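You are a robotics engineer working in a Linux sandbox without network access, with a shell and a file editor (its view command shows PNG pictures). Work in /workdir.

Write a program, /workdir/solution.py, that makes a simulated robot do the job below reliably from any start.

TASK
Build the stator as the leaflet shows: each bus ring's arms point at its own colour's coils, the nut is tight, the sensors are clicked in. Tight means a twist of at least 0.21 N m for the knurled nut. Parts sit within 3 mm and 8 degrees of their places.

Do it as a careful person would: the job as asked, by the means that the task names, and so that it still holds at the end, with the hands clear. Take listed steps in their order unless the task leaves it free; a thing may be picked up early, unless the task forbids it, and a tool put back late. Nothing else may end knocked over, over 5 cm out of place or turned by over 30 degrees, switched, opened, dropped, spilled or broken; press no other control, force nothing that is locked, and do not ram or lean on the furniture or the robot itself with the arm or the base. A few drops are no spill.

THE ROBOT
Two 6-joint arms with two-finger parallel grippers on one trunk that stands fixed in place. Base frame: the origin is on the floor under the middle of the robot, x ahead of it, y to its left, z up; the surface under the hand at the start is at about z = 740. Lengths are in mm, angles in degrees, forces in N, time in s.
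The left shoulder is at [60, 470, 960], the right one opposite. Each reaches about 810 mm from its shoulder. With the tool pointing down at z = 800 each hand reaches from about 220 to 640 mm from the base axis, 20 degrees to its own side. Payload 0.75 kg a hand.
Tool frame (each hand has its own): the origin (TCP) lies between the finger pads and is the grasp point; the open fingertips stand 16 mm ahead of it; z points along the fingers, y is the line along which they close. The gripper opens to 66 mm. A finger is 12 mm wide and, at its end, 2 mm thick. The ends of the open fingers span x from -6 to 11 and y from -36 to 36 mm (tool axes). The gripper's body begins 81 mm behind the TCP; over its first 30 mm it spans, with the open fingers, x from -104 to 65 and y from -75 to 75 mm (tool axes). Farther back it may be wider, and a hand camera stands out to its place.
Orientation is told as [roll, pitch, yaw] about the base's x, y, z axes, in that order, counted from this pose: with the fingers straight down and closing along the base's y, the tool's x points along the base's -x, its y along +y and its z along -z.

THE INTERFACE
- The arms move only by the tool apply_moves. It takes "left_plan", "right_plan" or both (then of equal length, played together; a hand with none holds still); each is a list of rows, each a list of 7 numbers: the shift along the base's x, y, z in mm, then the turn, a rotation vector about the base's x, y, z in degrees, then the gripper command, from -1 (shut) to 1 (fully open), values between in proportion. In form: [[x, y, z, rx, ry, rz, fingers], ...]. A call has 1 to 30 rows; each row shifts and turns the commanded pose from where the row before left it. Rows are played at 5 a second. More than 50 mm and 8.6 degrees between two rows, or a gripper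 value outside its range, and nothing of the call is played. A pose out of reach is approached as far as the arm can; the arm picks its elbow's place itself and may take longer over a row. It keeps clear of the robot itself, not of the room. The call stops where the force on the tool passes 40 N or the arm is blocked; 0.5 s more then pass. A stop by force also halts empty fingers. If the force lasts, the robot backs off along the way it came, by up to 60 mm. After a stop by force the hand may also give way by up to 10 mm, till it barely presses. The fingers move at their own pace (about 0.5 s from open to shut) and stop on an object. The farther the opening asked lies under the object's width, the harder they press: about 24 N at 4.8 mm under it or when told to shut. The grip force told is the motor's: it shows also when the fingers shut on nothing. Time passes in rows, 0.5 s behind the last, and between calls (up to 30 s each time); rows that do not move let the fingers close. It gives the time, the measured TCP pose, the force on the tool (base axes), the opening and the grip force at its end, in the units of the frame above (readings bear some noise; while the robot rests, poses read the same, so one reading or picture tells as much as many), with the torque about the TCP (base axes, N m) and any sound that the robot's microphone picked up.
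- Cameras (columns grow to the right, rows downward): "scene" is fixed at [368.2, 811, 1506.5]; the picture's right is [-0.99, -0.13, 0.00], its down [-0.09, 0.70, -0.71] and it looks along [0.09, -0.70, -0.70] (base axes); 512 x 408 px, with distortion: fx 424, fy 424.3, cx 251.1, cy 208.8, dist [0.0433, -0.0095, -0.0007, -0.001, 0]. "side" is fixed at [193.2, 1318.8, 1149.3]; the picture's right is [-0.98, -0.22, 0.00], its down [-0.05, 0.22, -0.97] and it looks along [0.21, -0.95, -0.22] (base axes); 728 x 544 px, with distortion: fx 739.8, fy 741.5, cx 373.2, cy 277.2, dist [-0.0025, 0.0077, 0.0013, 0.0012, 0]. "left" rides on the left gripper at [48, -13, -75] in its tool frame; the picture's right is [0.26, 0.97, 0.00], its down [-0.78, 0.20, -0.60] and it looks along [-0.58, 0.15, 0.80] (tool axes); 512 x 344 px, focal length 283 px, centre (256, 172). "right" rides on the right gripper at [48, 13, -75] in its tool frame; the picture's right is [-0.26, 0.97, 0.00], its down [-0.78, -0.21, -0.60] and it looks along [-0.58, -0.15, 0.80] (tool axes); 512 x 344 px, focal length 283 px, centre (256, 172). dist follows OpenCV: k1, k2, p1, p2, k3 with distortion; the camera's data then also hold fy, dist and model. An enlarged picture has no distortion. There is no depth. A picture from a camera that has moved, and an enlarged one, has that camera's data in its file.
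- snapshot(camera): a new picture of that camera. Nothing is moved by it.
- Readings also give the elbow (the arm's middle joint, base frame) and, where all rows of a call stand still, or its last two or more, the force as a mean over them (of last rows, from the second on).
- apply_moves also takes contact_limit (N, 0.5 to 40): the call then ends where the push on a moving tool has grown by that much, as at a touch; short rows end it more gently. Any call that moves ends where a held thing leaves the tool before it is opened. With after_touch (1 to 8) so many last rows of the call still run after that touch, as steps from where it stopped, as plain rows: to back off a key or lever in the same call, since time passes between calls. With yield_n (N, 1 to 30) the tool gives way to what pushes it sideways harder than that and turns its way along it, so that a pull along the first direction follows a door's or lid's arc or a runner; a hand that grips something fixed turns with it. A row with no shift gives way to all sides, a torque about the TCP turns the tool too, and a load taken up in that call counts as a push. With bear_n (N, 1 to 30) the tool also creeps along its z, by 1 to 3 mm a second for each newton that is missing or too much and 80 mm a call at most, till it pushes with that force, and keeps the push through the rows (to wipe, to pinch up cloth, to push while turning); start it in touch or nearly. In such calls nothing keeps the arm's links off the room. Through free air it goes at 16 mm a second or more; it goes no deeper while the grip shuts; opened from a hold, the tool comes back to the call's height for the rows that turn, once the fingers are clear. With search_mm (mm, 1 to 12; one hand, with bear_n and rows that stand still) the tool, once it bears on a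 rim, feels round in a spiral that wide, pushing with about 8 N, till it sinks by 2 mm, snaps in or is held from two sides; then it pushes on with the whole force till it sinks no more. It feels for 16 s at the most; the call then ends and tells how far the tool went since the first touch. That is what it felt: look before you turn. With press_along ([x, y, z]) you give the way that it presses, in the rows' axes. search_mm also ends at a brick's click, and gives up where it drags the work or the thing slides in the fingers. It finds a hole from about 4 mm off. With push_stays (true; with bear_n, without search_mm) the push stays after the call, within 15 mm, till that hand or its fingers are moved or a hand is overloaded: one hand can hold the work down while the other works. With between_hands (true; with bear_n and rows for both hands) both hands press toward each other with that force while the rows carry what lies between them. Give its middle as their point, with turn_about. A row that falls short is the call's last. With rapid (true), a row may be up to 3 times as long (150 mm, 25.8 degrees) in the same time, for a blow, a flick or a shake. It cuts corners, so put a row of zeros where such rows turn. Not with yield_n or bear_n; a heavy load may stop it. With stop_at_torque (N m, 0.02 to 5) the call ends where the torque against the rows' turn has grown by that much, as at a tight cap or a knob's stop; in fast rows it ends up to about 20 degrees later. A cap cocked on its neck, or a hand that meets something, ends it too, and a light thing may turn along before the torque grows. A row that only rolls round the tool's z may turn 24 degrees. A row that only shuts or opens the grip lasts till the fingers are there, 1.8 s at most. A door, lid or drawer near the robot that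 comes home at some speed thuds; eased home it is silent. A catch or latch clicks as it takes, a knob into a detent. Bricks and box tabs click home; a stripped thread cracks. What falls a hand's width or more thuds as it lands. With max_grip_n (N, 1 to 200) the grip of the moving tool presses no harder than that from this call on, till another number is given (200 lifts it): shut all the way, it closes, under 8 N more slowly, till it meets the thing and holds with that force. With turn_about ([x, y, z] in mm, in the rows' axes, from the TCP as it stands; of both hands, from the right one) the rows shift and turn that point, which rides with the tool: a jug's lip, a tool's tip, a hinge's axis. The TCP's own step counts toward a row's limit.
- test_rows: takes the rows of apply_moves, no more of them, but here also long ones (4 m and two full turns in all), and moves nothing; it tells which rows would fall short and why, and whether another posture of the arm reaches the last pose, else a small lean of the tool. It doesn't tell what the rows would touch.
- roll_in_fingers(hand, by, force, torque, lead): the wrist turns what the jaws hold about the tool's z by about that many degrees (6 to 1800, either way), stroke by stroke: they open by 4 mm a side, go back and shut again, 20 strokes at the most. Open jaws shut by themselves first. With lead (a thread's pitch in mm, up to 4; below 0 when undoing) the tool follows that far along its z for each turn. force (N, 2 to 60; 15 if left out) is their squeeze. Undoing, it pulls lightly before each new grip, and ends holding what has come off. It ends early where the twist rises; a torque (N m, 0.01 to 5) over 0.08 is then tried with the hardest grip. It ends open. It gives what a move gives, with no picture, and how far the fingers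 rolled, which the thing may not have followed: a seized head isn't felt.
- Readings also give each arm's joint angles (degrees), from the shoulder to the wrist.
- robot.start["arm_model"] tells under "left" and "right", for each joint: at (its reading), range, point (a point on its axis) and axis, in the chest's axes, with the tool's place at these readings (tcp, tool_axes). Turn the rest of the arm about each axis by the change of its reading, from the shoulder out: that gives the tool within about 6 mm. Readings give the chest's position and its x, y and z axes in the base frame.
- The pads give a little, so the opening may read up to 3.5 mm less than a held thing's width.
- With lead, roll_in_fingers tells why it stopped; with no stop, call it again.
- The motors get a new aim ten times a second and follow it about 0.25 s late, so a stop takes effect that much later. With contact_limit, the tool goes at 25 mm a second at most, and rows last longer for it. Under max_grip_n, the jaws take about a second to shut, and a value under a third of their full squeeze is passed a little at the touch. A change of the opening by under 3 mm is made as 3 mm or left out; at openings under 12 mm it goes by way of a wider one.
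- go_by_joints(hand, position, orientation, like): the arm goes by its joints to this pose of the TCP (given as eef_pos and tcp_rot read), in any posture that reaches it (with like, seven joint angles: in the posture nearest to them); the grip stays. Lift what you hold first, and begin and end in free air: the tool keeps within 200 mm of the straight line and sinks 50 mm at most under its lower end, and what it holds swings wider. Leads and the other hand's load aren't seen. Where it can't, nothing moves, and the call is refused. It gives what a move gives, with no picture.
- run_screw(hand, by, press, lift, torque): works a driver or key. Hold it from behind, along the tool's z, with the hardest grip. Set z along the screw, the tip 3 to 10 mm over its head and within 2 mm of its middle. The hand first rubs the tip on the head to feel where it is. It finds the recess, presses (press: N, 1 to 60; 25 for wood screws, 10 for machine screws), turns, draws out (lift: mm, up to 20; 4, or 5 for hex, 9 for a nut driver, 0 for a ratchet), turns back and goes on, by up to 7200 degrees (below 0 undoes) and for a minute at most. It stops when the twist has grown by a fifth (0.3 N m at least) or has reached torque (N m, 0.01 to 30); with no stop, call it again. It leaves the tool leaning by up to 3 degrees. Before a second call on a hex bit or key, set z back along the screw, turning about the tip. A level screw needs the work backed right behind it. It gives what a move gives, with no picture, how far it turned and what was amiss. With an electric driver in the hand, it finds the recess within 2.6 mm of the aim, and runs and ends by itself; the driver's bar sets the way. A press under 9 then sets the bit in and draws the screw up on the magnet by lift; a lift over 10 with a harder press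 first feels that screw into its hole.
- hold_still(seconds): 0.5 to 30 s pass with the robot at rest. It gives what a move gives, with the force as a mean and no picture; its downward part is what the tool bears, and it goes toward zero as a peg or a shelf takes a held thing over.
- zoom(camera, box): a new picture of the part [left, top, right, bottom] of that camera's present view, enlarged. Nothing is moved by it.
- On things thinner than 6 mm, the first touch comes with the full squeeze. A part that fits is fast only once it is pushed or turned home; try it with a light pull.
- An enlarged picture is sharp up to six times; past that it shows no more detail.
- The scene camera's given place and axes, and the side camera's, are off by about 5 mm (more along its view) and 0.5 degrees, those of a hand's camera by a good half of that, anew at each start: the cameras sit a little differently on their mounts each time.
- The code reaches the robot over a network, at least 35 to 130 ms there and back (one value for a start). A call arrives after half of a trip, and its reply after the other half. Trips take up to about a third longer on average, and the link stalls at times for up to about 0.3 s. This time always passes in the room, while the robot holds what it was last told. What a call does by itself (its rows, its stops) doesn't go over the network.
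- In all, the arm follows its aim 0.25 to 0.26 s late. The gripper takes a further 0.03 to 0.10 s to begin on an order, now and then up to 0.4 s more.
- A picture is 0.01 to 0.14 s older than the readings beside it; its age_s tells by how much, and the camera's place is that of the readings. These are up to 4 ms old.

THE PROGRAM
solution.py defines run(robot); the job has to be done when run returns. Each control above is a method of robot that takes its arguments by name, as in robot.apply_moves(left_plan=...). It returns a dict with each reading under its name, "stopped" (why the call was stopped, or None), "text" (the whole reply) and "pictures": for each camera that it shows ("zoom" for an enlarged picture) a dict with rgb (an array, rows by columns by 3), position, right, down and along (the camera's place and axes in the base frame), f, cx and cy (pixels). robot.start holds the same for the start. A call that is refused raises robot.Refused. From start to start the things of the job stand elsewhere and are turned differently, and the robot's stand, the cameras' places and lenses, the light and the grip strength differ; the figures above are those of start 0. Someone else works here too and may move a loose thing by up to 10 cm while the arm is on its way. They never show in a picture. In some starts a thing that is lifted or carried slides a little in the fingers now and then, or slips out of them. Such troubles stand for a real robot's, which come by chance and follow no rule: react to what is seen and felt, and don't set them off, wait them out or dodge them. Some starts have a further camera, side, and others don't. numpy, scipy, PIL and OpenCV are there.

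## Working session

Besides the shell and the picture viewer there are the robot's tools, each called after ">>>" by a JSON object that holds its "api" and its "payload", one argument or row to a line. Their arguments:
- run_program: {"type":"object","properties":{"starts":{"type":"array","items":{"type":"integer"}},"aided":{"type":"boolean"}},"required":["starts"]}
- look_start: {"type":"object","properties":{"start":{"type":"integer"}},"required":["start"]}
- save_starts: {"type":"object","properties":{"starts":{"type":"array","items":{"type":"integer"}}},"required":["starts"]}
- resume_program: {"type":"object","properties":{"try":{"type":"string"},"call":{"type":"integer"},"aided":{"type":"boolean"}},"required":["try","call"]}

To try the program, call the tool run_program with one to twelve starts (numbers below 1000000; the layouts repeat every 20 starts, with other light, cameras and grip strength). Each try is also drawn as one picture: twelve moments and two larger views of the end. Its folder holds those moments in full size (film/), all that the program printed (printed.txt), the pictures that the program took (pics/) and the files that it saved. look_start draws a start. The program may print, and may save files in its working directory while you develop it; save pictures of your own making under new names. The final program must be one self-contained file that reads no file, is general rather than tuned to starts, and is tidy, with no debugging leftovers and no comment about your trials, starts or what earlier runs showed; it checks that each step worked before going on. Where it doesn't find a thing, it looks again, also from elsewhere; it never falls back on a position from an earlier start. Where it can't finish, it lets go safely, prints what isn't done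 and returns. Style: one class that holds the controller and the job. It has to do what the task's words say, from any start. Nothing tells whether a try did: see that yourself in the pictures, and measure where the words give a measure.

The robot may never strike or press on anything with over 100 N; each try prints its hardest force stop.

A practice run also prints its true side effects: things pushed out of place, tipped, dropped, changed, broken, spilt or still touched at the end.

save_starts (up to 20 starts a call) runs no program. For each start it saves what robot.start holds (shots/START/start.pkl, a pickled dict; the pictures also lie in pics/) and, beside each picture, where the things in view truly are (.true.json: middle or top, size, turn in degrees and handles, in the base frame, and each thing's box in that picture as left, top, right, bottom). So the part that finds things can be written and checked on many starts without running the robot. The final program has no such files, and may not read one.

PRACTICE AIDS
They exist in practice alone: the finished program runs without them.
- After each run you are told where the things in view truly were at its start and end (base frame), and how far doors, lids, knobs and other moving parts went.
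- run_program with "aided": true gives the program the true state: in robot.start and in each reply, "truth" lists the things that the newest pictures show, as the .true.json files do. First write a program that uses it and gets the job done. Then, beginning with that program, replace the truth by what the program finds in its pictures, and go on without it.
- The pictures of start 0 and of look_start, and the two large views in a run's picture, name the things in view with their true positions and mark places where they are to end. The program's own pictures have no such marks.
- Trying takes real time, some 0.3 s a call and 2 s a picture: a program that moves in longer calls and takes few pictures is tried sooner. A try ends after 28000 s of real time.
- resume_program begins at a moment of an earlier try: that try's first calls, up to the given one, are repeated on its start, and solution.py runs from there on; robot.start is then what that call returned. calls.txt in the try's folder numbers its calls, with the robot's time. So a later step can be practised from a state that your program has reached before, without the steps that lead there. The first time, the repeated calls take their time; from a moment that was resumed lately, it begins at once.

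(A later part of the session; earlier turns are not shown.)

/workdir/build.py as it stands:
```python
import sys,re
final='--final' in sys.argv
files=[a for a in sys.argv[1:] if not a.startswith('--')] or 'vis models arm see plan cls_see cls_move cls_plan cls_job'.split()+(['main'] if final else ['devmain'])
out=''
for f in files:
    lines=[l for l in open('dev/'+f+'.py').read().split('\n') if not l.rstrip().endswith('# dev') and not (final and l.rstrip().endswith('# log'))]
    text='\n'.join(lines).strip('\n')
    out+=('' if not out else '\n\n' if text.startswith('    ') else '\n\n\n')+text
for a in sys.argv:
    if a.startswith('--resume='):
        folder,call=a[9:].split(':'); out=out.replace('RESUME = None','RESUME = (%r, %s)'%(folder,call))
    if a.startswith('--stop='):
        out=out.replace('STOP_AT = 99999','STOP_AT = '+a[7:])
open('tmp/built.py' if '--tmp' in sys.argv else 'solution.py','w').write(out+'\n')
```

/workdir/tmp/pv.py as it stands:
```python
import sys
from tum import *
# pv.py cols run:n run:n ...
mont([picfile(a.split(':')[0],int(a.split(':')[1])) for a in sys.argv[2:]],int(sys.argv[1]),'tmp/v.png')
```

>>> {"api": "run_program", "payload": {
  "starts": [110,112,113,115,116,117,118,119,128,127,126,123]
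}}

```text
start 110: the program ran to its end; ended at 1179 s after 705 calls; force stops 0; side effects: none; picture: runs/037_start110/film.png
truly, at the start (base frame, mm): stator back iron middle [516.0, 144.0, 789.0], turned -85.0 degrees; red coil middle [471.0, 318.0, 752.0], turned -75.0 degrees; red coil middle [469.0, -101.0, 752.0], turned -57.0 degrees; yellow coil middle [389.0, 304.0, 752.0], turned -92.0 degrees; yellow coil middle [295.0, -77.0, 752.0], turned -103.0 degrees; blue coil middle [360.0, 594.0, 752.0], turned 1.0 degrees; blue coil middle [359.0, -196.0, 752.0], turned -17.0 degrees; red coil middle [315.0, 412.0, 752.0], turned 177.0 degrees; red coil middle [489.0, -239.0, 752.0], turned -78.0 degrees; yellow coil middle [381.0, 407.0, 752.0], turned -95.0 degrees; yellow coil middle [296.0, 84.0, 752.0], turned -102.0 degrees; blue coil middle [447.0, 500.0, 752.0], turned -110.0 degrees; blue coil middle [393.0, -36.0, 752.0], turned -45.0 degrees; red bus ring middle [586.0, 440.0, 744.0], turned -75.0 degrees; yellow bus ring middle [631.0, 538.0, 744.0], turned -100.0 degrees; blue bus ring middle [582.0, 338.0, 744.0], turned -86.0 degrees
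truly, at the end (base frame, mm): stator back iron middle [431.0, 169.0, 789.0], turned -85.0 degrees; red coil middle [387.0, 181.0, 766.0], turned 80.0 degrees; red coil middle [512.0, 159.0, 766.0], turned -100.0 degrees; yellow coil middle [438.0, 108.0, 766.0], turned 170.0 degrees; yellow coil middle [460.0, 233.0, 766.0], turned -10.0 degrees; blue coil middle [498.0, 129.0, 766.0], turned -130.0 degrees; blue coil middle [401.0, 211.0, 766.0], turned 50.0 degrees; red coil middle [389.0, 148.0, 766.0], turned 110.0 degrees; red coil middle [509.0, 192.0, 766.0], turned -70.0 degrees; yellow coil middle [490.0, 219.0, 766.0], turned -40.0 degrees; yellow coil middle [408.0, 122.0, 766.0], turned 140.0 degrees; blue coil middle [471.0, 111.0, 766.0], turned -160.0 degrees; blue coil middle [428.0, 230.0, 766.0], turned 20.0 degrees; red bus ring middle [449.0, 170.0, 787.0], turned 94.0 degrees; yellow bus ring middle [449.0, 170.0, 796.0], turned 153.0 degrees; blue bus ring middle [449.0, 170.0, 805.0], turned -147.0 degrees
The stator is built.
END seated 20 pics 105 cpu 175

start 112: the program ran to its end; ended at 1181 s after 726 calls; force stops 0; side effects: none; picture: runs/037_start112/film.png
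truly, at the start (base frame, mm): stator back iron middle [480.0, 40.0, 789.0], turned -90.0 degrees; red coil middle [470.0, 189.0, 752.0], turned -163.0 degrees; red coil middle [490.0, -213.0, 752.0], turned 97.0 degrees; yellow coil middle [297.0, 156.0, 752.0], turned -74.0 degrees; yellow coil middle [343.0, -165.0, 752.0], turned -83.0 degrees; blue coil middle [457.0, 395.0, 752.0], turned 75.0 degrees; blue coil middle [352.0, -317.0, 752.0], turned 35.0 degrees; red coil middle [337.0, 269.0, 752.0], turned -69.0 degrees; red coil middle [471.0, -297.0, 752.0], turned 150.0 degrees; yellow coil middle [517.0, 329.0, 752.0], turned 95.0 degrees; yellow coil middle [307.0, 22.0, 752.0], turned 21.0 degrees; blue coil middle [454.0, 489.0, 752.0], turned -117.0 degrees; blue coil middle [488.0, -113.0, 752.0], turned 101.0 degrees; red bus ring middle [614.0, 312.0, 744.0], turned 177.0 degrees; yellow bus ring middle [576.0, 456.0, 744.0], turned 106.0 degrees; blue bus ring middle [581.0, 182.0, 744.0], turned -89.0 degrees
truly, at the end (base frame, mm): stator back iron middle [419.0, 108.0, 789.0], turned -86.0 degrees; red coil middle [374.0, 121.0, 766.0], turned 79.0 degrees; red coil middle [496.0, 131.0, 766.0], turned -71.0 degrees; yellow coil middle [425.0, 47.0, 766.0], turned 170.0 degrees; yellow coil middle [448.0, 172.0, 766.0], turned -11.0 degrees; blue coil middle [457.0, 50.0, 766.0], turned -161.0 degrees; blue coil middle [485.0, 68.0, 766.0], turned -131.0 degrees; red coil middle [499.0, 98.0, 766.0], turned -101.0 degrees; red coil middle [377.0, 88.0, 766.0], turned 109.0 degrees; yellow coil middle [478.0, 158.0, 766.0], turned -41.0 degrees; yellow coil middle [396.0, 62.0, 766.0], turned 139.0 degrees; blue coil middle [416.0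, 169.0, 766.0], turned 19.0 degrees; blue coil middle [388.0, 151.0, 766.0], turned 49.0 degrees; red bus ring middle [437.0, 109.0, 787.0], turned -88.0 degrees; yellow bus ring middle [437.0, 109.0, 796.0], turned -29.0 degrees; blue bus ring middle [437.0, 109.0, 805.0], turned 30.0 degrees
The stator is built.
END seated 20 pics 108 cpu 152

start 113: the program ran to its end; ended at 2584 s after 1441 calls; force stops 1, the hardest at 40 N; side effects: none; picture: runs/037_start113/film.png
truly, at the start (base frame, mm): stator back iron middle [465.0, 240.0, 789.0], turned -88.0 degrees; red coil middle [467.0, 380.0, 752.0], turned -167.0 degrees; red coil middle [502.0, 6.0, 752.0], turned -20.0 degrees; yellow coil middle [396.0, 387.0, 752.0], turned 0.0 degrees; yellow coil middle [418.0, 3.0, 752.0], turned -56.0 degrees; blue coil middle [448.0, 593.0, 752.0], turned 30.0 degrees; blue coil middle [313.0, 3.0, 752.0], turned 113.0 degrees; red coil middle [374.0, 461.0, 752.0], turned 144.0 degrees; red coil middle [487.0, -64.0, 752.0], turned -90.0 degrees; yellow coil middle [481.0, 474.0, 752.0], turned -159.0 degrees; yellow coil middle [339.0, 79.0, 752.0], turned -126.0 degrees; blue coil middle [325.0, 572.0, 752.0], turned 67.0 degrees; blue coil middle [460.0, 99.0, 752.0], turned -129.0 degrees; red bus ring middle [577.0, 509.0, 744.0], turned -39.0 degrees; yellow bus ring middle [587.0, 687.0, 744.0], turned 167.0 degrees; blue bus ring middle [585.0, 384.0, 744.0], turned -88.0 degrees
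truly, at the end (base frame, mm): stator back iron middle [465.0, 240.0, 789.0], turned -88.0 degrees; red coil middle [421.0, 256.0, 766.0], turned 77.0 degrees; red coil middle [544.0, 259.0, 766.0], turned -73.0 degrees; yellow coil middle [526.0, 287.0, 766.0], turned -43.0 degrees; yellow coil middle [468.0, 180.0, 766.0], turned 167.0 degrees; blue coil middle [528.0, 197.0, 766.0], turned -133.0 degrees; blue coil middle [465.0, 302.0, 766.0], turned 17.0 degrees; red coil middle [421.0, 223.0, 766.0], turned 107.0 degrees; red coil middle [544.0, 227.0, 766.0], turned -103.0 degrees; yellow coil middle [439.0, 196.0, 766.0], turned 137.0 degrees; yellow coil middle [497.0, 302.0, 766.0], turned -13.0 degrees; blue coil middle [436.0, 285.0, 766.0], turned 47.0 degrees; blue coil middle [500.0, 180.0, 766.0], turned -163.0 degrees; red bus ring middle [483.0, 241.0, 787.0], turned 89.0 degrees; yellow bus ring middle [483.0, 241.0, 796.0], turned -32.0 degrees; blue bus ring middle [483.0, 241.0, 805.0], turned -152.0 degrees
 171.6   TROUBLE stopped in row 7 (left hand): the force on the tool passed its limit at 40 N (the readings ar
 206.0   TROUBLE the part does not get down to the bench
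 643.8   TROUBLE the washer is not seen on its seat
 814.4   TROUBLE stopped in row 7 (left hand): the held thing left the tool; the commanded pose is now the mea
Stopped: no sensor is found.
Not fitted: 1 x sensor
END seated 19 pics 378 cpu 684

start 115: the program ran to its end; ended at 1133 s after 742 calls; force stops 0; side effects: none; picture: runs/037_start115/film.png
truly, at the start (base frame, mm): stator back iron middle [436.0, 145.0, 789.0], turned -93.0 degrees; red coil middle [445.0, 289.0, 752.0], turned -87.0 degrees; red coil middle [577.0, -64.0, 752.0], turned 100.0 degrees; yellow coil middle [335.0, 294.0, 752.0], turned -71.0 degrees; yellow coil middle [394.0, -91.0, 752.0], turned -71.0 degrees; blue coil middle [445.0, 473.0, 752.0], turned 8.0 degrees; blue coil middle [315.0, -179.0, 752.0], turned -73.0 degrees; red coil middle [323.0, 411.0, 752.0], turned -113.0 degrees; red coil middle [400.0, -220.0, 752.0], turned -115.0 degrees; yellow coil middle [443.0, 358.0, 752.0], turned 116.0 degrees; yellow coil middle [342.0, 0.0, 752.0], turned 173.0 degrees; blue coil middle [382.0, 567.0, 752.0], turned 135.0 degrees; blue coil middle [497.0, -2.0, 752.0], turned -177.0 degrees; red bus ring middle [550.0, 455.0, 744.0], turned -78.0 degrees; yellow bus ring middle [514.0, 600.0, 744.0], turned 12.0 degrees; blue bus ring middle [589.0, 301.0, 744.0], turned -100.0 degrees
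truly, at the end (base frame, mm): stator back iron middle [436.0, 145.0, 789.0], turned -93.0 degrees; red coil middle [393.0, 163.0, 766.0], turned 73.0 degrees; red coil middle [515.0, 125.0, 766.0], turned -107.0 degrees; yellow coil middle [500.0, 187.0, 766.0], turned -47.0 degrees; yellow coil middle [407.0, 101.0, 766.0], turned 133.0 degrees; blue coil middle [467.0, 82.0, 766.0], turned -167.0 degrees; blue coil middle [411.0, 191.0, 766.0], turned 43.0 degrees; red coil middle [391.0, 130.0, 766.0], turned 103.0 degrees; red coil middle [515.0, 158.0, 766.0], turned -78.0 degrees; yellow coil middle [473.0, 205.0, 766.0], turned -17.0 degrees; yellow coil middle [434.0, 84.0, 766.0], turned 163.0 degrees; blue coil middle [496.0, 97.0, 766.0], turned -137.0 degrees; blue coil middle [440.0, 206.0, 766.0], turned 13.0 degrees; red bus ring middle [454.0, 144.0, 787.0], turned 86.0 degrees; yellow bus ring middle [454.0, 144.0, 796.0], turned 145.0 degrees; blue bus ring middle [454.0, 144.0, 805.0], turned -156.0 degrees
The stator is built.
END seated 20 pics 101 cpu 128

start 116: the program ran to its end; ended at 1163 s after 724 calls; force stops 0; side effects: none; picture: runs/037_start116/film.png
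truly, at the start (base frame, mm): stator back iron middle [484.0, 225.0, 789.0], turned -80.0 degrees; red coil middle [448.0, 388.0, 752.0], turned -79.0 degrees; red coil middle [574.0, 26.0, 752.0], turned 120.0 degrees; yellow coil middle [350.0, 417.0, 752.0], turned -79.0 degrees; yellow coil middle [350.0, -13.0, 752.0], turned -115.0 degrees; blue coil middle [472.0, 571.0, 752.0], turned 0.0 degrees; blue coil middle [306.0, -99.0, 752.0], turned 121.0 degrees; red coil middle [369.0, 491.0, 752.0], turned -98.0 degrees; red coil middle [429.0, -64.0, 752.0], turned -92.0 degrees; yellow coil middle [451.0, 455.0, 752.0], turned 81.0 degrees; yellow coil middle [375.0, 61.0, 752.0], turned -68.0 degrees; blue coil middle [307.0, 593.0, 752.0], turned 61.0 degrees; blue coil middle [482.0, 39.0, 752.0], turned -112.0 degrees; red bus ring middle [575.0, 515.0, 744.0], turned 105.0 degrees; yellow bus ring middle [658.0, 634.0, 744.0], turned 79.0 degrees; blue bus ring middle [547.0, 395.0, 744.0], turned 96.0 degrees
truly, at the end (base frame, mm): stator back iron middle [484.0, 225.0, 789.0], turned -80.0 degrees; red coil middle [439.0, 234.0, 766.0], turned 85.0 degrees; red coil middle [565.0, 223.0, 766.0], turned -95.0 degrees; yellow coil middle [538.0, 280.0, 766.0], turned -35.0 degrees; yellow coil middle [465.0, 177.0, 766.0], turned 145.0 degrees; blue coil middle [553.0, 191.0, 766.0], turned -125.0 degrees; blue coil middle [450.0, 265.0, 766.0], turned 55.0 degrees; red coil middle [444.0, 202.0, 766.0], turned 115.0 degrees; red coil middle [559.0, 255.0, 766.0], turned -65.0 degrees; yellow coil middle [507.0, 292.0, 766.0], turned -5.0 degrees; yellow coil middle [496.0, 165.0, 766.0], turned 175.0 degrees; blue coil middle [528.0, 171.0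, 766.0], turned -155.0 degrees; blue coil middle [475.0, 286.0, 766.0], turned 25.0 degrees; red bus ring middle [502.0, 229.0, 787.0], turned -82.0 degrees; yellow bus ring middle [502.0, 228.0, 796.0], turned 157.0 degrees; blue bus ring middle [502.0, 228.0, 805.0], turned 36.0 degrees
The stator is built.
END seated 20 pics 108 cpu 187

start 117: the program ran to its end; ended at 2925 s after 1538 calls; force stops 0; side effects: none; picture: runs/037_start117/film.png
truly, at the start (base frame, mm): stator back iron middle [462.0, 235.0, 789.0], turned -93.0 degrees; red coil middle [443.0, 404.0, 752.0], turned -72.0 degrees; red coil middle [457.0, 0.0, 752.0], turned 76.0 degrees; yellow coil middle [301.0, 374.0, 752.0], turned 133.0 degrees; yellow coil middle [303.0, -4.0, 752.0], turned -79.0 degrees; blue coil middle [464.0, 671.0, 752.0], turned 146.0 degrees; blue coil middle [433.0, -170.0, 752.0], turned 56.0 degrees; red coil middle [324.0, 487.0, 752.0], turned -139.0 degrees; red coil middle [433.0, -71.0, 752.0], turned -116.0 degrees; yellow coil middle [474.0, 498.0, 752.0], turned 80.0 degrees; yellow coil middle [386.0, 62.0, 752.0], turned -109.0 degrees; blue coil middle [435.0, 565.0, 752.0], turned -6.0 degrees; blue coil middle [511.0, 69.0, 752.0], turned 106.0 degrees; red bus ring middle [584.0, 489.0, 744.0], turned 65.0 degrees; yellow bus ring middle [610.0, 623.0, 744.0], turned 134.0 degrees; blue bus ring middle [595.0, 385.0, 744.0], turned 93.0 degrees
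truly, at the end (base frame, mm): stator back iron middle [462.0, 235.0, 789.0], turned -93.0 degrees; red coil middle [419.0, 254.0, 766.0], turned 72.0 degrees; red coil middle [540.0, 215.0, 766.0], turned -108.0 degrees; yellow coil middle [433.0, 192.0, 766.0], turned 132.0 degrees; yellow coil middle [498.0, 294.0, 766.0], turned -18.0 degrees; blue coil middle [522.0, 187.0, 766.0], turned -137.0 degrees; blue coil middle [437.0, 281.0, 766.0], turned 43.0 degrees; red coil middle [417.0, 221.0, 766.0], turned 102.0 degrees; red coil middle [541.0, 248.0, 766.0], turned -78.0 degrees; yellow coil middle [460.0, 174.0, 766.0], turned 162.0 degrees; yellow coil middle [526.0, 277.0, 766.0], turned -48.0 degrees; blue coil middle [493.0, 172.0, 766.0], turned -167.0 degrees; blue coil middle [467.0, 296.0, 766.0], turned 12.0 degrees; red bus ring middle [480.0, 234.0, 787.0], turned 85.0 degrees; yellow bus ring middle [480.0, 234.0, 796.0], turned -36.0 degrees; blue bus ring middle [480.0, 234.0, 805.0], turned 23.0 degrees
1072.3   TROUBLE there is no way to take the sensor
1549.2   TROUBLE no sensor is found
1716.8   TROUBLE no sensor is found
1814.2   TROUBLE no sensor is found
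Stopped: no sensor is found.
Not fitted: 1 x sensor
END seated 19 pics 431 cpu 890

start 118: the program ran to its end; ended at 1189 s after 758 calls; force stops 0; side effects: none; picture: runs/037_start118/film.png
truly, at the start (base frame, mm): stator back iron middle [514.0, 238.0, 789.0], turned -91.0 degrees; red coil middle [447.0, 412.0, 752.0], turned 180.0 degrees; red coil middle [527.0, -4.0, 752.0], turned -165.0 degrees; yellow coil middle [300.0, 371.0, 752.0], turned 1.0 degrees; yellow coil middle [341.0, 4.0, 752.0], turned 93.0 degrees; blue coil middle [494.0, 614.0, 752.0], turned -134.0 degrees; blue coil middle [364.0, -123.0, 752.0], turned -132.0 degrees; red coil middle [336.0, 465.0, 752.0], turned -99.0 degrees; red coil middle [457.0, -81.0, 752.0], turned 44.0 degrees; yellow coil middle [412.0, 520.0, 752.0], turned 62.0 degrees; yellow coil middle [309.0, 132.0, 752.0], turned -61.0 degrees; blue coil middle [395.0, 622.0, 752.0], turned 8.0 degrees; blue coil middle [487.0, 77.0, 752.0], turned -58.0 degrees; red bus ring middle [693.0, 475.0, 744.0], turned -83.0 degrees; yellow bus ring middle [541.0, 521.0, 744.0], turned -114.0 degrees; blue bus ring middle [567.0, 409.0, 744.0], turned -115.0 degrees
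truly, at the end (base frame, mm): stator back iron middle [484.0, 266.0, 789.0], turned -86.0 degrees; red coil middle [439.0, 280.0, 766.0], turned 79.0 degrees; red coil middle [563.0, 255.0, 766.0], turned -101.0 degrees; yellow coil middle [513.0, 329.0, 766.0], turned -11.0 degrees; yellow coil middle [489.0, 204.0, 766.0], turned 169.0 degrees; blue coil middle [549.0, 225.0, 766.0], turned -131.0 degrees; blue coil middle [453.0, 309.0, 766.0], turned 49.0 degrees; red coil middle [442.0, 246.0, 766.0], turned 109.0 degrees; red coil middle [561.0, 288.0, 766.0], turned -71.0 degrees; yellow coil middle [460.0, 220.0, 766.0], turned 139.0 degrees; yellow coil middle [543.0, 315.0, 766.0], turned -41.0 degrees; blue coil middle [522.0, 207.0, 766.0], turned -161.0 degrees; blue coil middle [481.0, 328.0, 766.0], turned 19.0 degrees; red bus ring middle [501.0, 267.0, 787.0], turned 92.0 degrees; yellow bus ring middle [501.0, 267.0, 796.0], turned -29.0 degrees; blue bus ring middle [502.0, 267.0, 805.0], turned 30.0 degrees
The stator is built.
END seated 20 pics 105 cpu 193

start 119: the program ran to its end; ended at 1278 s after 782 calls; force stops 1, the hardest at 40 N; side effects: none; picture: runs/037_start119/film.png
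truly, at the start (base frame, mm): stator back iron middle [480.0, 90.0, 789.0], turned -90.0 degrees; red coil middle [440.0, 225.0, 752.0], turned -81.0 degrees; red coil middle [554.0, -72.0, 752.0], turned -158.0 degrees; yellow coil middle [308.0, 200.0, 752.0], turned -81.0 degrees; yellow coil middle [349.0, -219.0, 752.0], turned -150.0 degrees; blue coil middle [452.0, 468.0, 752.0], turned 40.0 degrees; blue coil middle [355.0, -310.0, 752.0], turned -131.0 degrees; red coil middle [446.0, 389.0, 752.0], turned -85.0 degrees; red coil middle [387.0, -129.0, 752.0], turned -11.0 degrees; yellow coil middle [434.0, 309.0, 752.0], turned 156.0 degrees; yellow coil middle [307.0, -4.0, 752.0], turned 120.0 degrees; blue coil middle [356.0, 375.0, 752.0], turned 126.0 degrees; blue coil middle [473.0, -121.0, 752.0], turned -102.0 degrees; red bus ring middle [652.0, 360.0, 744.0], turned 102.0 degrees; yellow bus ring middle [551.0, 526.0, 744.0], turned -17.0 degrees; blue bus ring middle [544.0, 280.0, 744.0], turned 91.0 degrees
truly, at the end (base frame, mm): stator back iron middle [424.0, 147.0, 789.0], turned -85.0 degrees; red coil middle [505.0, 139.0, 766.0], turned -100.0 degrees; red coil middle [501.0, 171.0, 766.0], turned -70.0 degrees; yellow coil middle [482.0, 198.0, 766.0], turned -40.0 degrees; yellow coil middle [452.0, 211.0, 766.0], turned -10.0 degrees; blue coil middle [464.0, 90.0, 766.0], turned -161.0 degrees; blue coil middle [393.0, 189.0, 766.0], turned 50.0 degrees; red coil middle [379.0, 160.0, 766.0], turned 81.0 degrees; red coil middle [382.0, 127.0, 766.0], turned 110.0 degrees; yellow coil middle [431.0, 87.0, 766.0], turned 170.0 degrees; yellow coil middle [402.0, 101.0, 766.0], turned 141.0 degrees; blue coil middle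 [491.0, 109.0, 766.0], turned -130.0 degrees; blue coil middle [421.0, 208.0, 766.0], turned 21.0 degrees; red bus ring middle [442.0, 149.0, 787.0], turned -85.0 degrees; yellow bus ring middle [442.0, 149.0, 796.0], turned 152.0 degrees; blue bus ring middle [442.0, 149.0, 805.0], turned 33.0 degrees
 105.4   TROUBLE stopped in row 23 (left hand): the force on the tool passed its limit at 40 N (the readings a
 478.7   TROUBLE stopped in row 7 (left hand): the held thing left the tool; the commanded pose is now the mea
The stator is built.
END seated 20 pics 117 cpu 242

start 128: the program ran to its end; ended at 1350 s after 877 calls; force stops 0; side effects: none; picture: runs/037_start128/film.png
truly, at the start (base frame, mm): stator back iron middle [491.0, 46.0, 789.0], turned -89.0 degrees; red coil middle [461.0, 202.0, 752.0], turned -111.0 degrees; red coil middle [497.0, -184.0, 752.0], turned 72.0 degrees; yellow coil middle [334.0, 115.0, 752.0], turned 138.0 degrees; yellow coil middle [401.0, -248.0, 752.0], turned 37.0 degrees; blue coil middle [455.0, 406.0, 752.0], turned 65.0 degrees; blue coil middle [306.0, -344.0, 752.0], turned -30.0 degrees; red coil middle [381.0, 246.0, 752.0], turned 151.0 degrees; red coil middle [327.0, -199.0, 752.0], turned -101.0 degrees; yellow coil middle [431.0, 324.0, 752.0], turned 111.0 degrees; yellow coil middle [302.0, 17.0, 752.0], turned -126.0 degrees; blue coil middle [349.0, 460.0, 752.0], turned -86.0 degrees; blue coil middle [519.0, -97.0, 752.0], turned 97.0 degrees; red bus ring middle [609.0, 322.0, 744.0], turned -72.0 degrees; yellow bus ring middle [599.0, 493.0, 744.0], turned 140.0 degrees; blue bus ring middle [595.0, 196.0, 744.0], turned -78.0 degrees
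truly, at the end (base frame, mm): stator back iron middle [405.0, 131.0, 789.0], turned -82.0 degrees; red coil middle [485.0, 127.0, 766.0], turned -97.0 degrees; red coil middle [363.0, 109.0, 766.0], turned 113.0 degrees; yellow coil middle [384.0, 84.0, 766.0], turned 143.0 degrees; yellow coil middle [430.0, 197.0, 766.0], turned -7.0 degrees; blue coil middle [473.0, 96.0, 766.0], turned -127.0 degrees; blue coil middle [371.0, 172.0, 766.0], turned 53.0 degrees; red coil middle [359.0, 142.0, 766.0], turned 83.0 degrees; red coil middle [481.0, 159.0, 766.0], turned -67.0 degrees; yellow coil middle [414.0, 72.0, 766.0], turned 173.0 degrees; yellow coil middle [460.0, 185.0, 766.0], turned -37.0 degrees; blue coil middle [447.0, 76.0, 766.0], turned -157.0 degrees; blue coil middle [398.0, 192.0, 766.0], turned 23.0 degrees; red bus ring middle [422.0, 134.0, 787.0], turned 96.0 degrees; yellow bus ring middle [422.0, 134.0, 796.0], turned -25.0 degrees; blue bus ring middle [422.0, 134.0, 805.0], turned -146.0 degrees
 339.0   TROUBLE stopped in row 10 (left hand): the held thing left the tool; the commanded pose is now the me
 443.1   TROUBLE stopped in row 1 (left hand): the held thing left the tool; the commanded pose is now the mea
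 606.6   TROUBLE stopped in row 26 (right hand): the held thing left the tool; the commanded pose is now the m
The stator is built.
END seated 20 pics 124 cpu 200

start 127: the program ran to its end; ended at 1300 s after 796 calls; force stops 0; side effects: none; picture: runs/037_start127/film.png
truly, at the start (base frame, mm): stator back iron middle [466.0, 78.0, 789.0], turned -89.0 degrees; red coil middle [442.0, 226.0, 752.0], turned 43.0 degrees; red coil middle [552.0, -143.0, 752.0], turned -144.0 degrees; yellow coil middle [353.0, 228.0, 752.0], turned -101.0 degrees; yellow coil middle [308.0, -100.0, 752.0], turned -82.0 degrees; blue coil middle [510.0, 440.0, 752.0], turned -58.0 degrees; blue coil middle [355.0, -250.0, 752.0], turned 50.0 degrees; red coil middle [336.0, 380.0, 752.0], turned -178.0 degrees; red coil middle [433.0, -162.0, 752.0], turned -50.0 degrees; yellow coil middle [435.0, 316.0, 752.0], turned 126.0 degrees; yellow coil middle [297.0, 11.0, 752.0], turned 67.0 degrees; blue coil middle [422.0, 516.0, 752.0], turned 94.0 degrees; blue coil middle [464.0, -67.0, 752.0], turned -144.0 degrees; red bus ring middle [607.0, 347.0, 744.0], turned -111.0 degrees; yellow bus ring middle [552.0, 540.0, 744.0], turned 90.0 degrees; blue bus ring middle [560.0, 240.0, 744.0], turned 57.0 degrees
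truly, at the end (base frame, mm): stator back iron middle [369.0, 113.0, 789.0], turned -88.0 degrees; red coil middle [326.0, 128.0, 766.0], turned 77.0 degrees; red coil middle [447.0, 133.0, 766.0], turned -73.0 degrees; yellow coil middle [344.0, 68.0, 766.0], turned 137.0 degrees; yellow coil middle [430.0, 160.0, 766.0], turned -43.0 degrees; blue coil middle [405.0, 54.0, 766.0], turned -163.0 degrees; blue coil middle [340.0, 157.0, 766.0], turned 47.0 degrees; red coil middle [326.0, 96.0, 766.0], turned 107.0 degrees; red coil middle [449.0, 100.0, 766.0], turned -103.0 degrees; yellow coil middle [373.0, 52.0, 766.0], turned 167.0 degrees; yellow coil middle [401.0, 175.0, 766.0], turned -13.0 degrees; blue coil middle [434.0, 71.0, 766.0], turned -133.0 degrees; blue coil middle [368.0, 174.0, 766.0], turned 17.0 degrees; red bus ring middle [387.0, 114.0, 787.0], turned -90.0 degrees; yellow bus ring middle [387.0, 114.0, 796.0], turned -31.0 degrees; blue bus ring middle [387.0, 114.0, 805.0], turned 28.0 degrees
 503.2   TROUBLE stopped in row 1 (left hand): the held thing left the tool; the commanded pose is now the mea
The stator is built.
END seated 20 pics 117 cpu 176

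start 126: the program ran to its end; ended at 1216 s after 762 calls; force stops 0; side effects: none; picture: runs/037_start126/film.png
truly, at the start (base frame, mm): stator back iron middle [463.0, 36.0, 789.0], turned -88.0 degrees; red coil middle [477.0, 221.0, 752.0], turned -94.0 degrees; red coil middle [482.0, -182.0, 752.0], turned 93.0 degrees; yellow coil middle [310.0, 142.0, 752.0], turned -88.0 degrees; yellow coil middle [305.0, -89.0, 752.0], turned 71.0 degrees; blue coil middle [457.0, 415.0, 752.0], turned -76.0 degrees; blue coil middle [419.0, -371.0, 752.0], turned 92.0 degrees; red coil middle [318.0, 249.0, 752.0], turned 48.0 degrees; red coil middle [489.0, -272.0, 752.0], turned -120.0 degrees; yellow coil middle [516.0, 300.0, 752.0], turned 114.0 degrees; yellow coil middle [358.0, -160.0, 752.0], turned -89.0 degrees; blue coil middle [315.0, 349.0, 752.0], turned -92.0 degrees; blue coil middle [474.0, -107.0, 752.0], turned -27.0 degrees; red bus ring middle [617.0, 374.0, 744.0], turned 117.0 degrees; yellow bus ring middle [676.0, 484.0, 744.0], turned 111.0 degrees; blue bus ring middle [600.0, 182.0, 744.0], turned -101.0 degrees
truly, at the end (base frame, mm): stator back iron middle [408.0, 93.0, 789.0], turned -85.0 degrees; red coil middle [363.0, 105.0, 766.0], turned 80.0 degrees; red coil middle [485.0, 116.0, 766.0], turned -70.0 degrees; yellow coil middle [415.0, 32.0, 766.0], turned 170.0 degrees; yellow coil middle [386.0, 46.0, 766.0], turned 140.0 degrees; blue coil middle [448.0, 35.0, 766.0], turned -160.0 degrees; blue coil middle [475.0, 54.0, 766.0], turned -130.0 degrees; red coil middle [488.0, 84.0, 766.0], turned -100.0 degrees; red coil middle [366.0, 72.0, 766.0], turned 110.0 degrees; yellow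 coil middle [466.0, 143.0, 766.0], turned -40.0 degrees; yellow coil middle [436.0, 157.0, 766.0], turned -10.0 degrees; blue coil middle [404.0, 154.0, 766.0], turned 20.0 degrees; blue coil middle [377.0, 135.0, 766.0], turned 50.0 degrees; red bus ring middle [426.0, 94.0, 787.0], turned -87.0 degrees; yellow bus ring middle [426.0, 95.0, 796.0], turned -28.0 degrees; blue bus ring middle [426.0, 95.0, 805.0], turned 31.0 degrees
The stator is built.
END seated 20 pics 113 cpu 167

start 123: the program ran to its end; ended at 1258 s after 785 calls; force stops 0; side effects: none; picture: runs/037_start123/film.png
truly, at the start (base frame, mm): stator back iron middle [455.0, 136.0, 789.0], turned -92.0 degrees; red coil middle [464.0, 307.0, 752.0], turned -72.0 degrees; red coil middle [552.0, -3.0, 752.0], turned 76.0 degrees; yellow coil middle [299.0, 305.0, 752.0], turned -99.0 degrees; yellow coil middle [455.0, -121.0, 752.0], turned -64.0 degrees; blue coil middle [471.0, 464.0, 752.0], turned -111.0 degrees; blue coil middle [362.0, -263.0, 752.0], turned 28.0 degrees; red coil middle [373.0, 418.0, 752.0], turned -63.0 degrees; red coil middle [360.0, -120.0, 752.0], turned -105.0 degrees; yellow coil middle [444.0, 384.0, 752.0], turned 110.0 degrees; yellow coil middle [379.0, -18.0, 752.0], turned -88.0 degrees; blue coil middle [477.0, 550.0, 752.0], turned -152.0 degrees; blue coil middle [450.0, -38.0, 752.0], turned -70.0 degrees; red bus ring middle [577.0, 417.0, 744.0], turned -79.0 degrees; yellow bus ring middle [650.0, 545.0, 744.0], turned -113.0 degrees; blue bus ring middle [592.0, 287.0, 744.0], turned -108.0 degrees
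truly, at the end (base frame, mm): stator back iron middle [432.0, 158.0, 789.0], turned -89.0 degrees; red coil middle [389.0, 174.0, 766.0], turned 76.0 degrees; red coil middle [512.0, 177.0, 766.0], turned -74.0 degrees; yellow coil middle [494.0, 204.0, 766.0], turned -44.0 degrees; yellow coil middle [465.0, 221.0, 766.0], turned -14.0 degrees; blue coil middle [496.0, 115.0, 766.0], turned -133.0 degrees; blue coil middle [405.0, 203.0, 766.0], turned 46.0 degrees; red coil middle [512.0, 145.0, 766.0], turned -104.0 degrees; red coil middle [390.0, 141.0, 766.0], turned 106.0 degrees; yellow coil middle [435.0, 98.0, 766.0], turned 166.0 degrees; yellow coil middle [407.0, 113.0, 766.0], turned 136.0 degrees; blue coil middle [468.0, 98.0, 766.0], turned -163.0 degrees; blue coil middle [432.0, 220.0, 766.0], turned 16.0 degrees; red bus ring middle [450.0, 159.0, 787.0], turned 89.0 degrees; yellow bus ring middle [450.0, 159.0, 796.0], turned -31.0 degrees; blue bus ring middle [450.0, 159.0, 805.0], turned -152.0 degrees
 393.1   TROUBLE stopped in row 6 (left hand): the held thing left the tool; the commanded pose is now the mea
The stator is built.
END seated 20 pics 148 cpu 227
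```

```bash
cd /workdir; grep -n "TROUBLE\|HOP\|STOP" runs/037_start117/out.txt | awk '$2+0>800' | cut -c1-190 | head -30; awk '$1+0>1040 && $1+0<1100' runs/037_start117/out.txt | cut -c1-220 | head -50
```

```text
486: 818.4 HOP sensor#24 [ 576. -176.  745.] right cost 4.48 grasp 82 33.9 47.9 tilt 2 -> (array([ 575., -228.,  745.]), 'up 0.0')
493: 850.1 HOP sensor#17 [ 503. -243.  745.] right cost 2.14 grasp 52 15.8 29.8 tilt 30 -> (array([380.,   0., 740.]), 'up 1.0')
502: 901.3 HOP sensor#17 [382.   1. 740.] left cost 0.00 grasp 16 15.8 29.8 tilt 0 -> ('seat', array([112., -40.,  13.]))
517: 928.6 HOP sensor#28 [ 576. -172.  745.] right cost 4.65 grasp 69 33.9 47.9 tilt 20 -> (array([ 568., -235.,  745.]), 'up 0.0')
1040.7     grip 105 sensor#13 0.83 103 [-0.7 -0.3 -0.4 -0.4  0.1 -0.1]
1040.7   view 105 right tip [ 603.  -221.2  771.4] seen 1 missing [('sensor', None)]
1043.8     down sensor#13 1 [ 2.1 -1.   0.3  0.1 -0.2 -0.2]
1050.5     discover 106 [ 602. -222.] sensor dark 0.50 sensor dark 0.77 tumbled [ 618. -231.  745.] up [1.  0.  0.1]
1050.5     discover 106 [ 551. -172.] sensor dark 0.81
1050.5     pocket 106 -36 0.88 {'mat': 0.19, 'dark': 0.81}
1050.5     pocket 106 0 0.88 {'mat': 0.16, 'dark': 0.84}
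1050.5   view 106 right tip [ 424.4 -259.4  942.2] seen 5 missing [('sensor', None)]
1055.0     pocket 107 -36 0.88 {'mat': 0.19, 'dark': 0.81}
1055.0     pocket 107 0 0.88 {'mat': 0.22, 'dark': 0.78}
1055.0     pocket 107 36 0.71 {'mat': 1.0}
1055.0   view 107 right tip [ 423.8 -259.4  942.1] seen 1 missing [('sensor', None)]
1057.6     pocket 108 -36 1.00 {'dark': 1.0}
1057.6     pocket 108 0 1.00 {'dark': 1.0}
1057.6   view 108 right tip [ 534.  -345.9  940.3] seen 2 missing [('sensor', None)]
1060.0     discover 109 [ 621. -394.] sensor dark 0.06 sensor dark 0.39 tumbled [ 642. -377.  755.] up [ 0.6 -0.8 -0.2]
1060.0   view 109 right tip [ 549.5 -471.5  940.4] seen 2 missing []
1060.0 call 634
1065.4   view 110 right tip [ 631.3 -417.7  795.4] seen 0 missing [('sensor', None)]
1065.4     discover 110 [ 647. -392.] sensor dark -0.11 sensor dark -0.15 tumbled [ 630. -434.  761.] up [ 0.5 -0.8 -0.3]
1065.4 call 636
1065.4 HOP sensor#31 [ 621. -231.  741.] left cost inf grasp 0 15.8 29.8 tilt 138 -> ('seat', array([112.,   0.,  13.]))
1072.3     discover 111 [ 597. -215.] sensor dark 0.77
1072.3   view 111 right tip [ 581.  -207.1  792.2] seen 1 missing [('sensor', None)]
1072.3     discover 111 [ 606. -222.] sensor dark 0.77
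1072.3   TROUBLE there is no way to take the sensor
1078.7     discover 112 [ 552. -172.] sensor dark 0.78
1078.7     pocket 112 -36 0.87 {'mat': 0.21, 'dark': 0.79}
1078.7     pocket 112 0 0.88 {'mat': 0.2, 'dark': 0.8}
1078.7   view 112 right tip [ 423.9 -259.9  940.8] seen 4 missing [('sensor', None)]
1081.9     pocket 113 -36 0.89 {'mat': 0.17, 'dark': 0.83}
1081.9     pocket 113 0 0.89 {'mat': 0.26, 'dark': 0.74}
1081.9     pocket 113 36 0.71 {'mat': 1.0}
1081.9   view 113 right tip [ 424.1 -260.5  940.5] seen 1 missing [('sensor', None)]
1084.4     pocket 114 -36 1.00 {'dark': 1.0}
1084.4     pocket 114 0 1.00 {'dark': 1.0}
1084.4   view 114 right tip [ 533.3 -345.1  940.7] seen 2 missing [('sensor', None)]
1088.1   view 115 right tip [ 485.1 -224.4  938.7] seen 1 missing [('sensor', None)]
1091.1     discover 116 [ 556. -170.] sensor dark 0.80
1091.1     pocket 116 -36 0.66 {'mat': 1.0}
1091.1     pocket 116 0 0.67 {'mat': 1.0}
1091.1     pocket 116 36 0.66 {'mat': 1.0}
1091.1     discover 116 [238. -19.] holder dark 0.36
1091.1   view 116 right tip [303.6 -47.5 938. ] seen 4 missing [('sensor', None)]
1094.4     discover 117 [ 549. -166.] sensor dark 0.78
1094.4   view 117 right tip [306.1 -45.9 940. ] seen 3 missing [('sensor', None)]
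1098.5   view 118 right tip [ 388.4 -556.6  937.8] seen 0 missing [('sensor', None)]
```

```bash
cd /workdir && grep -n "TROUBLE\|HOP\|STOP" runs/037_start113/out.txt | awk '($2+0>600 || ($2+0>150 && $2+0<230))' | cut -c1-190 | head -40
```

```text
104: 170.1   STOP left tip [306.8 153.7 770.8] F [-2.4, 1.3, 0.0] T [-0.19, -0.27, 0.02] q [-44.   45.   86.  -17.6  62.1 143.3] open 41.2 in stator [174.7  82.8  30.8]
105: 171.6   TROUBLE stopped in row 7 (left hand): the force on the tool passed its limit at 40 N (the readings are from after the stop); the commanded pose is now the measured one
111: 181.5 HOP red coil#0 [482. -65. 740.] right cost 1.89 grasp 13 42 56 tilt 30 -> (array([300., 160., 740.]), 'up 1.0')
120: 206.0   TROUBLE the part does not get down to the bench
127: 216.8 HOP red coil#0 [479.  61. 740.] left cost 0.05 grasp 5 42 56 tilt 0 -> ('seat', array([-61.,  16.,  14.]))
371: 614.9 HOP washer#14 [339. -41. 740.] left cost 0.00 grasp 16 48 62 tilt 0 -> ('seat', array([ 0.,  0., 70.]))
391: 643.8   TROUBLE the washer is not seen on its seat
444: 770.1 HOP washer#29 [478. 241. 812.] left cost 0.00 grasp 5 48 62 tilt 1 -> ('seat', array([ 0.,  0., 70.]))
460: 798.9 HOP nut#4 [610. 128. 740.] left cost 1.31 grasp 47 32 46 tilt 20 -> (array([460.,  80., 740.]), 'up 1.0')
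464: 812.9   STOP left tip [493.7  89.1 766.1] F [0.0, 0.6, 0.7] T [0.09, 0.02, -0.06] q [-42.   55.7  66.4   5.4  38.  -21.2] open 0.0 in stator [-10.1 151.6  26.1]
465: 814.4   TROUBLE stopped in row 7 (left hand): the held thing left the tool; the commanded pose is now the measured one
470: 819.2 HOP nut#31 [543. 117. 740.] left cost 1.09 grasp 83 32 46 tilt 10 -> (array([480., 100., 740.]), 'up 1.0')
480: 838.5 HOP nut#31 [478. 101. 740.] left cost 0.00 grasp 82 32 46 tilt 0 -> ('seat', array([ 0.,  0., 78.]))
```

```bash
cd /workdir && awk '$1+0>810 && $1+0<1041' runs/037_start117/out.txt | grep -v "pocket\|press\|call" | cut -c1-190 | head -70; grep -a "HOP\|TROUBLE" runs/037_start117/out.txt | awk '$1+0>1000' | cut -c1-150 | head -24; python3 build.py --tmp;  python3 tmp/pv.py 3 037_start117:6 037_start117:92 037_start117:93 037_start117:106 037_start117:111 037_start117:112
```

```text
 810.6     twist -9.3 18 30.7 78.5
 811.8     twist 0.4 31 30.7 78.6
 813.0     twist 10.3 25 30.7 78.6
 814.1     twist 19.8 33 30.7 78.6
 815.4     twist 29.3 46 30.7 78.5
 818.4     sight 86 stator#7 0.62 1753 [ 0.2 -0.2 -0.1  0.  -0.1 -0.1] 1
 818.4   view 86 left tip [478.3 244.1 858.5] seen 2 missing [('nut', None)]
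 818.4     seated 86 nut#4 0.64 93 [-0.   0.1  1.5  0.2  0.2  0. ] 0.84
 818.4 HOP sensor#24 [ 576. -176.  745.] right cost 4.48 grasp 82 33.9 47.9 tilt 2 -> (array([ 575., -228.,  745.]), 'up 0.0')
 850.1     sight 87 sensor#24 0.63 107 [-4.6 -9.2  4.6 -2.1  2.1 -0.4] 60
 850.1     discover 87 [ 553. -168.] sensor dark 0.42
 850.1   view 87 right tip [ 564.2 -171.4  791.1] seen 1 missing []
 850.1     discover 87 [ 559. -174.] sensor dark 0.42 sensor dark 0.53 tumbled [ 549. -158.  775.] up [ 0.3 -0.2 -0.9]
 850.1     sight 87 sensor#27 0.90 44 [-1.5 -0.6 10.9  0.  -0.  -0. ] 5
 850.1 HOP sensor#17 [ 503. -243.  745.] right cost 2.14 grasp 52 15.8 29.8 tilt 30 -> (array([380.,   0., 740.]), 'up 1.0')
 878.4     sight 88 sensor#17 0.68 111 [-0.7 -0.1 -2.6 -1.1 -1.4 -0.5] 13
 878.4   view 88 right tip [ 507.5 -292.2  782.8] seen 1 missing []
 878.4     discover 88 [ 505. -259.] sensor dark 0.56 sensor dark 0.56 tumbled [ 503. -242.  745.] up [1.  0.1 0.1]
 888.4     shut right sensor#17 15.8 14.9 [ 0.5  0.6 -0.4 -0.1  0.  -0.1]
 895.8     grip 89 sensor#17 0.77 72 [ 0.3  0.   0.9 -0.1 -0.7 -0.2]
 895.8   view 89 right tip [381.2   1.  789.1] seen 2 missing []
 898.3     down sensor#17 1 [ 2.   0.3  1.8  0.3 -0.1 -0.3]
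 901.3 HOP sensor#17 [382.   1. 740.] left cost 0.00 grasp 16 15.8 29.8 tilt 0 -> ('seat', array([112., -40.,  13.]))
 911.7     discover 90 [ 556. -170.] sensor dark 0.82
 911.7   view 90 left tip [379.   -0.1 808.9] seen 2 missing []
 916.4     shut left sensor#17 15.8 14.9 [ 1.8 -0.6 -1.1 -0.1  0.5  0.2]
 921.2     grip 91 sensor#17 0.87 58 [ 0.3 -0.3  0.5 -0.4  1.2  0.6]
 921.2     sight 91 stator#7 0.67 812 [ 0.2 -0.2 -0.2 -0.3 -0.2  0. ] 6
 921.2   view 91 left tip [367.9 287.4 802.6] seen 2 missing []
 923.5     aligned sensor#17 [-1.   0.6 -0.6 -0.1  0.1 -0. ]
 925.7   EXTRA {'heard': 'snap'}
 928.6     sight 92 stator#7 0.63 1127 [ 0.1  0.3  0.1 -0.2 -0.   0. ] 4
 928.6   view 92 left tip [369.2 287.  811.7] seen 1 missing [('sensor', None)]
 928.6     seated 92 sensor#17 0.91 63 [-0.   0.   0.7 -0.2 -0.1 -0.8] 0.75
 928.6 HOP sensor#28 [ 576. -172.  745.] right cost 4.65 grasp 69 33.9 47.9 tilt 20 -> (array([ 568., -235.,  745.]), 'up 0.0')
 957.8     sight 93 sensor#28 0.73 93 [-2.  -6.5  4.1 -0.7 -0.8 -0.5] 33
 957.8   view 93 right tip [ 558.9 -182.3  785.3] seen 3 missing [('sensor', None)]
 964.4     discover 94 [401. 311.] sensor dark -0.15 sensor dark -0.04 tumbled [410. 300. 776.] up [ 0.3  0.  -1. ]
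 964.4   view 94 left tip [284.6 338.8 938.8] seen 1 missing [('sensor', None)]
 969.3   view 95 left tip [284.2 340.2 941. ] seen 1 missing [('sensor', None)]
 972.1   view 96 left tip [310.2 536.  941.2] seen 1 missing [('sensor', None)]
 978.5     discover 97 [ 556. -169.] sensor dark 0.83
 978.5     discover 97 [239. -19.] holder dark 0.35
 978.5   view 97 right tip [304.8 -46.  941.1] seen 3 missing [('sensor', None)]
 982.9   view 98 right tip [ 311.  -538.2  940.5] seen 0 missing [('sensor', None)]
 988.4   view 99 left tip [302.  230.8 939.1] seen 1 missing [('sensor', None)]
 992.4     discover 100 [522. 323.] sensor dark 0.04 sensor dark 0.21 tumbled [546. 303. 783.] up [ 0.   0.8 -0.6]
 992.4     discover 100 [761. 159.] sensor dark -0.23 sensor dark 0.28 tumbled [737. 178. 784.] up [ 0.3  0.7 -0.6]
 992.4   view 100 left tip [531.7 343.2 941.8] seen 1 missing [('sensor', None)]
1001.7   view 101 left tip [285.5 599.1 940.6] seen 0 missing [('sensor', None)]
1007.5     discover 102 [ 554. -170.] sensor dark 0.87
1007.5   view 102 right tip [ 356.5 -173.9  939.8] seen 4 missing [('sensor', None)]
1011.4     discover 103 [ 839. -384.] sensor dark -0.10 sensor dark 0.11 tumbled [ 829. -413.  746.] up [0.5 0.5 0.7]
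1011.4     discover 103 [ 613. -546.] sensor dark -0.51 sensor dark -0.06 tumbled [ 616. -532.  774.] up [ 0.  0. -1.]
1011.4     discover 103 [ 588. -526.] sensor dark -0.82 sensor dark -0.22 tumbled [ 599. -535.  747.] up [0.9 0.3 0.4]
1011.4   view 103 right tip [ 532.1 -597.7  939.9] seen 0 missing [('sensor', None)]
1011.4 HOP sensor#13 [651. -86. 745.] right cost 8.52 grasp 199 37 51 tilt 40 -> (array([ 615., -228.,  745.]), 'up 0.0')
1033.5     sight 104 sensor#13 0.78 93 [ 1.1 -0.3  0.5  0.  -0.6 -0.1] 4
1033.5   view 104 right tip [624.7 -80.5 780.1] seen 1 missing [('sensor', None)]
1037.0     shut right sensor#13 37 35.3 [-0.2 -0.4 -0.9 -0.1  0.1 -0.2]
1040.7     grip 105 sensor#13 0.83 103 [-0.7 -0.3 -0.4 -0.4  0.1 -0.1]
1040.7   view 105 right tip [ 603.  -221.2  771.4] seen 1 missing [('sensor', None)]
1011.4 HOP sensor#13 [651. -86. 745.] right cost 8.52 grasp 199 37 51 tilt 40 -> (array([ 615., -228.,  745.]), 'up 0.0')
1065.4 HOP sensor#31 [ 621. -231.  741.] left cost inf grasp 0 15.8 29.8 tilt 138 -> ('seat', array([112.,   0.,  13.]))
1072.3   TROUBLE there is no way to take the sensor
1118.9 HOP sensor#34 [ 620. -232.  745.] right cost 2.18 grasp 52 15.8 29.8 tilt 30 -> (array([380.,   0., 740.]), 'up 1.0')
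1157.6 HOP sensor#34 [382.   0. 740.] left cost 0.00 grasp 16 15.8 29.8 tilt 0 -> ('seat', array([112.,   0.,  13.]))
1184.4 HOP sensor#40 [ 577. -173.  745.] right cost 4.51 grasp 70 33.9 47.9 tilt 10 -> (array([ 568., -235.,  745.]), 'up 0.0')
1419.5 HOP sensor#48 [ 573. -171.  745.] right cost 4.87 grasp 68 33.9 47.9 tilt 30 -> (array([ 575., -228.,  745.]), 'up 0.0')
1549.2   TROUBLE no sensor is found
1716.8   TROUBLE no sensor is found
1814.2   TROUBLE no sensor is found
1921.0 HOP sensor#55 [ 569. -170.  747.] right cost 4.61 grasp 690 11.4 19.4 tilt 30 -> (array([440.,  40., 740.]), 'up 1.0')
2019.8 HOP sensor#58 [ 574. -171.  745.] right cost 4.87 grasp 68 33.9 47.9 tilt 30 -> (array([ 575., -228.,  745.]), 'up 0.0')
2214.4   TROUBLE no sensor is found
2325.5   TROUBLE no sensor is found
2492.7   TROUBLE no sensor is found
2656.9   TROUBLE no sensor is found
2760.4   TROUBLE no sensor is found
2860.2   TROUBLE no sensor is found
```

View /workdir/tmp/v.png

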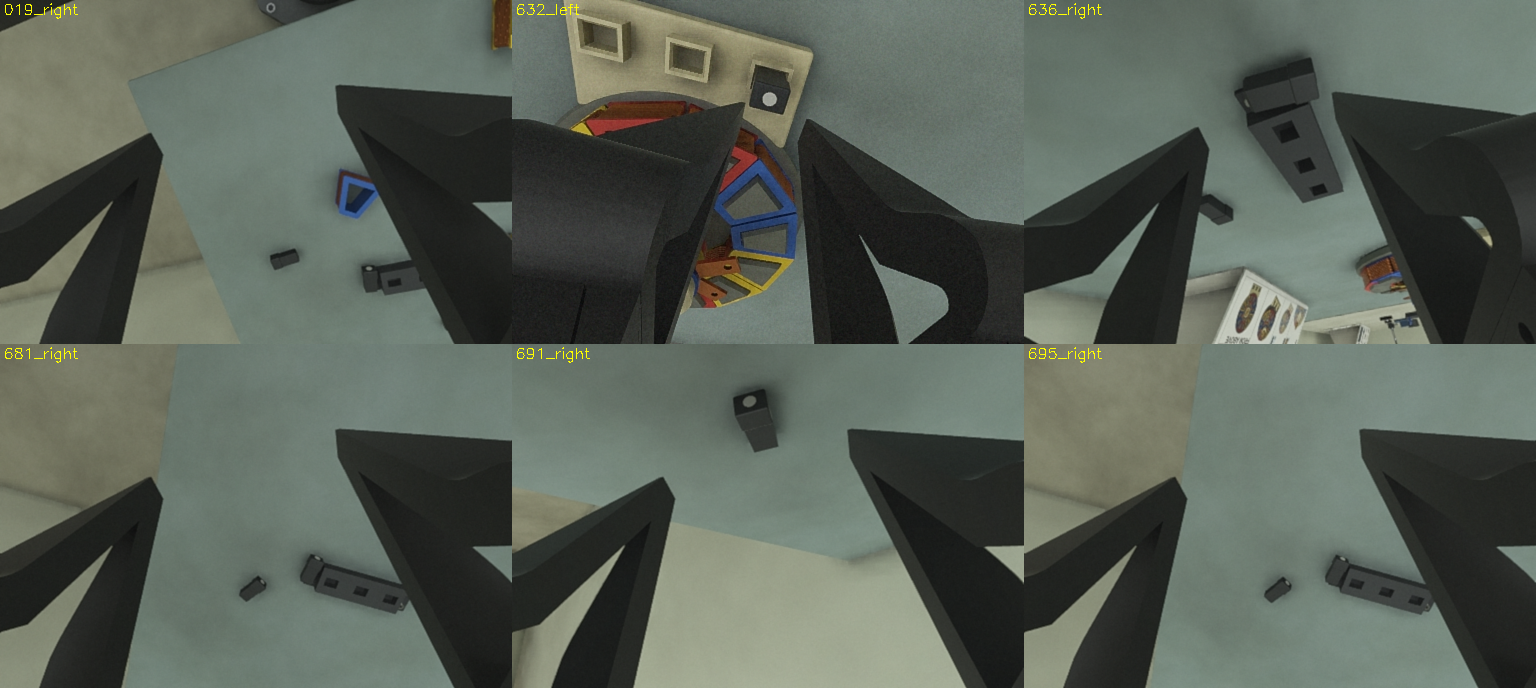

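```bash
cd /workdir && ls -d runs/*start{17,37,57,77,97} 2>/dev/null; for r in runs/031_start77 runs/032_start97; do echo $r; grep -a -A9 "HOP sensor.* -1[67][0-9]\. " $r/out.txt | grep -v "pocket\|call" | cut -c1-170 | head -24; done
```

```text
runs/024_start37
runs/025_start37
runs/028_start37
runs/030_start77
runs/031_start77
runs/032_start97
runs/031_start77
 950.7 HOP sensor#14 [ 574. -164.  745.] right cost 6.31 grasp 510 33.9 41.9 tilt 10 -> (array([ 568., -235.,  745.]), 'up 0.0')
 975.3     sight 96 sensor#14 0.81 93 [-2.1  1.2  1.8  2.9 -0.7 -0.2] 23
 975.3   view 96 right tip [ 558.9 -167.1  788.8] seen 3 missing []
 980.2     shut right sensor#14 33.9 33.0 [-2.  -2.1 -2.5  0.4 -0.3  0.5]
 983.8     grip 97 sensor#14 0.70 91 [-0.9 -1.5  0.3 -1.2 -1.  -0.7]
 983.8   view 97 right tip [ 561.6 -219.2  774.9] seen 1 missing []
 986.6     down sensor#14 1 [-1.   0.  -1.5  0.1  0.1 -0. ]
runs/032_start97
1047.3 HOP sensor#23 [ 575. -166.  745.] right cost 4.87 grasp 68 33.9 47.9 tilt 30 -> (array([ 575., -228.,  745.]), 'up 0.0')
1073.6     sight 105 sensor#23 0.73 96 [-2.2 -3.1  2.6  0.7 -0.5 -0.3] 51
1073.6   view 105 right tip [ 558.2 -183.2  781.9] seen 3 missing []
1077.6     shut right sensor#23 33.9 32.9 [ 0.5 -0.3  0.1 -0.2 -0.  -0.1]
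1080.3     grip 106 sensor#23 0.84 93 [-2.3  0.5  0.1  0.5 -0.1 -1. ]
1080.3   view 106 right tip [ 563.5 -217.5  770.6] seen 2 missing []
1083.1     down sensor#23 1 [-0.3 -0.7  0.3 -0.1 -0.   0.1]
```

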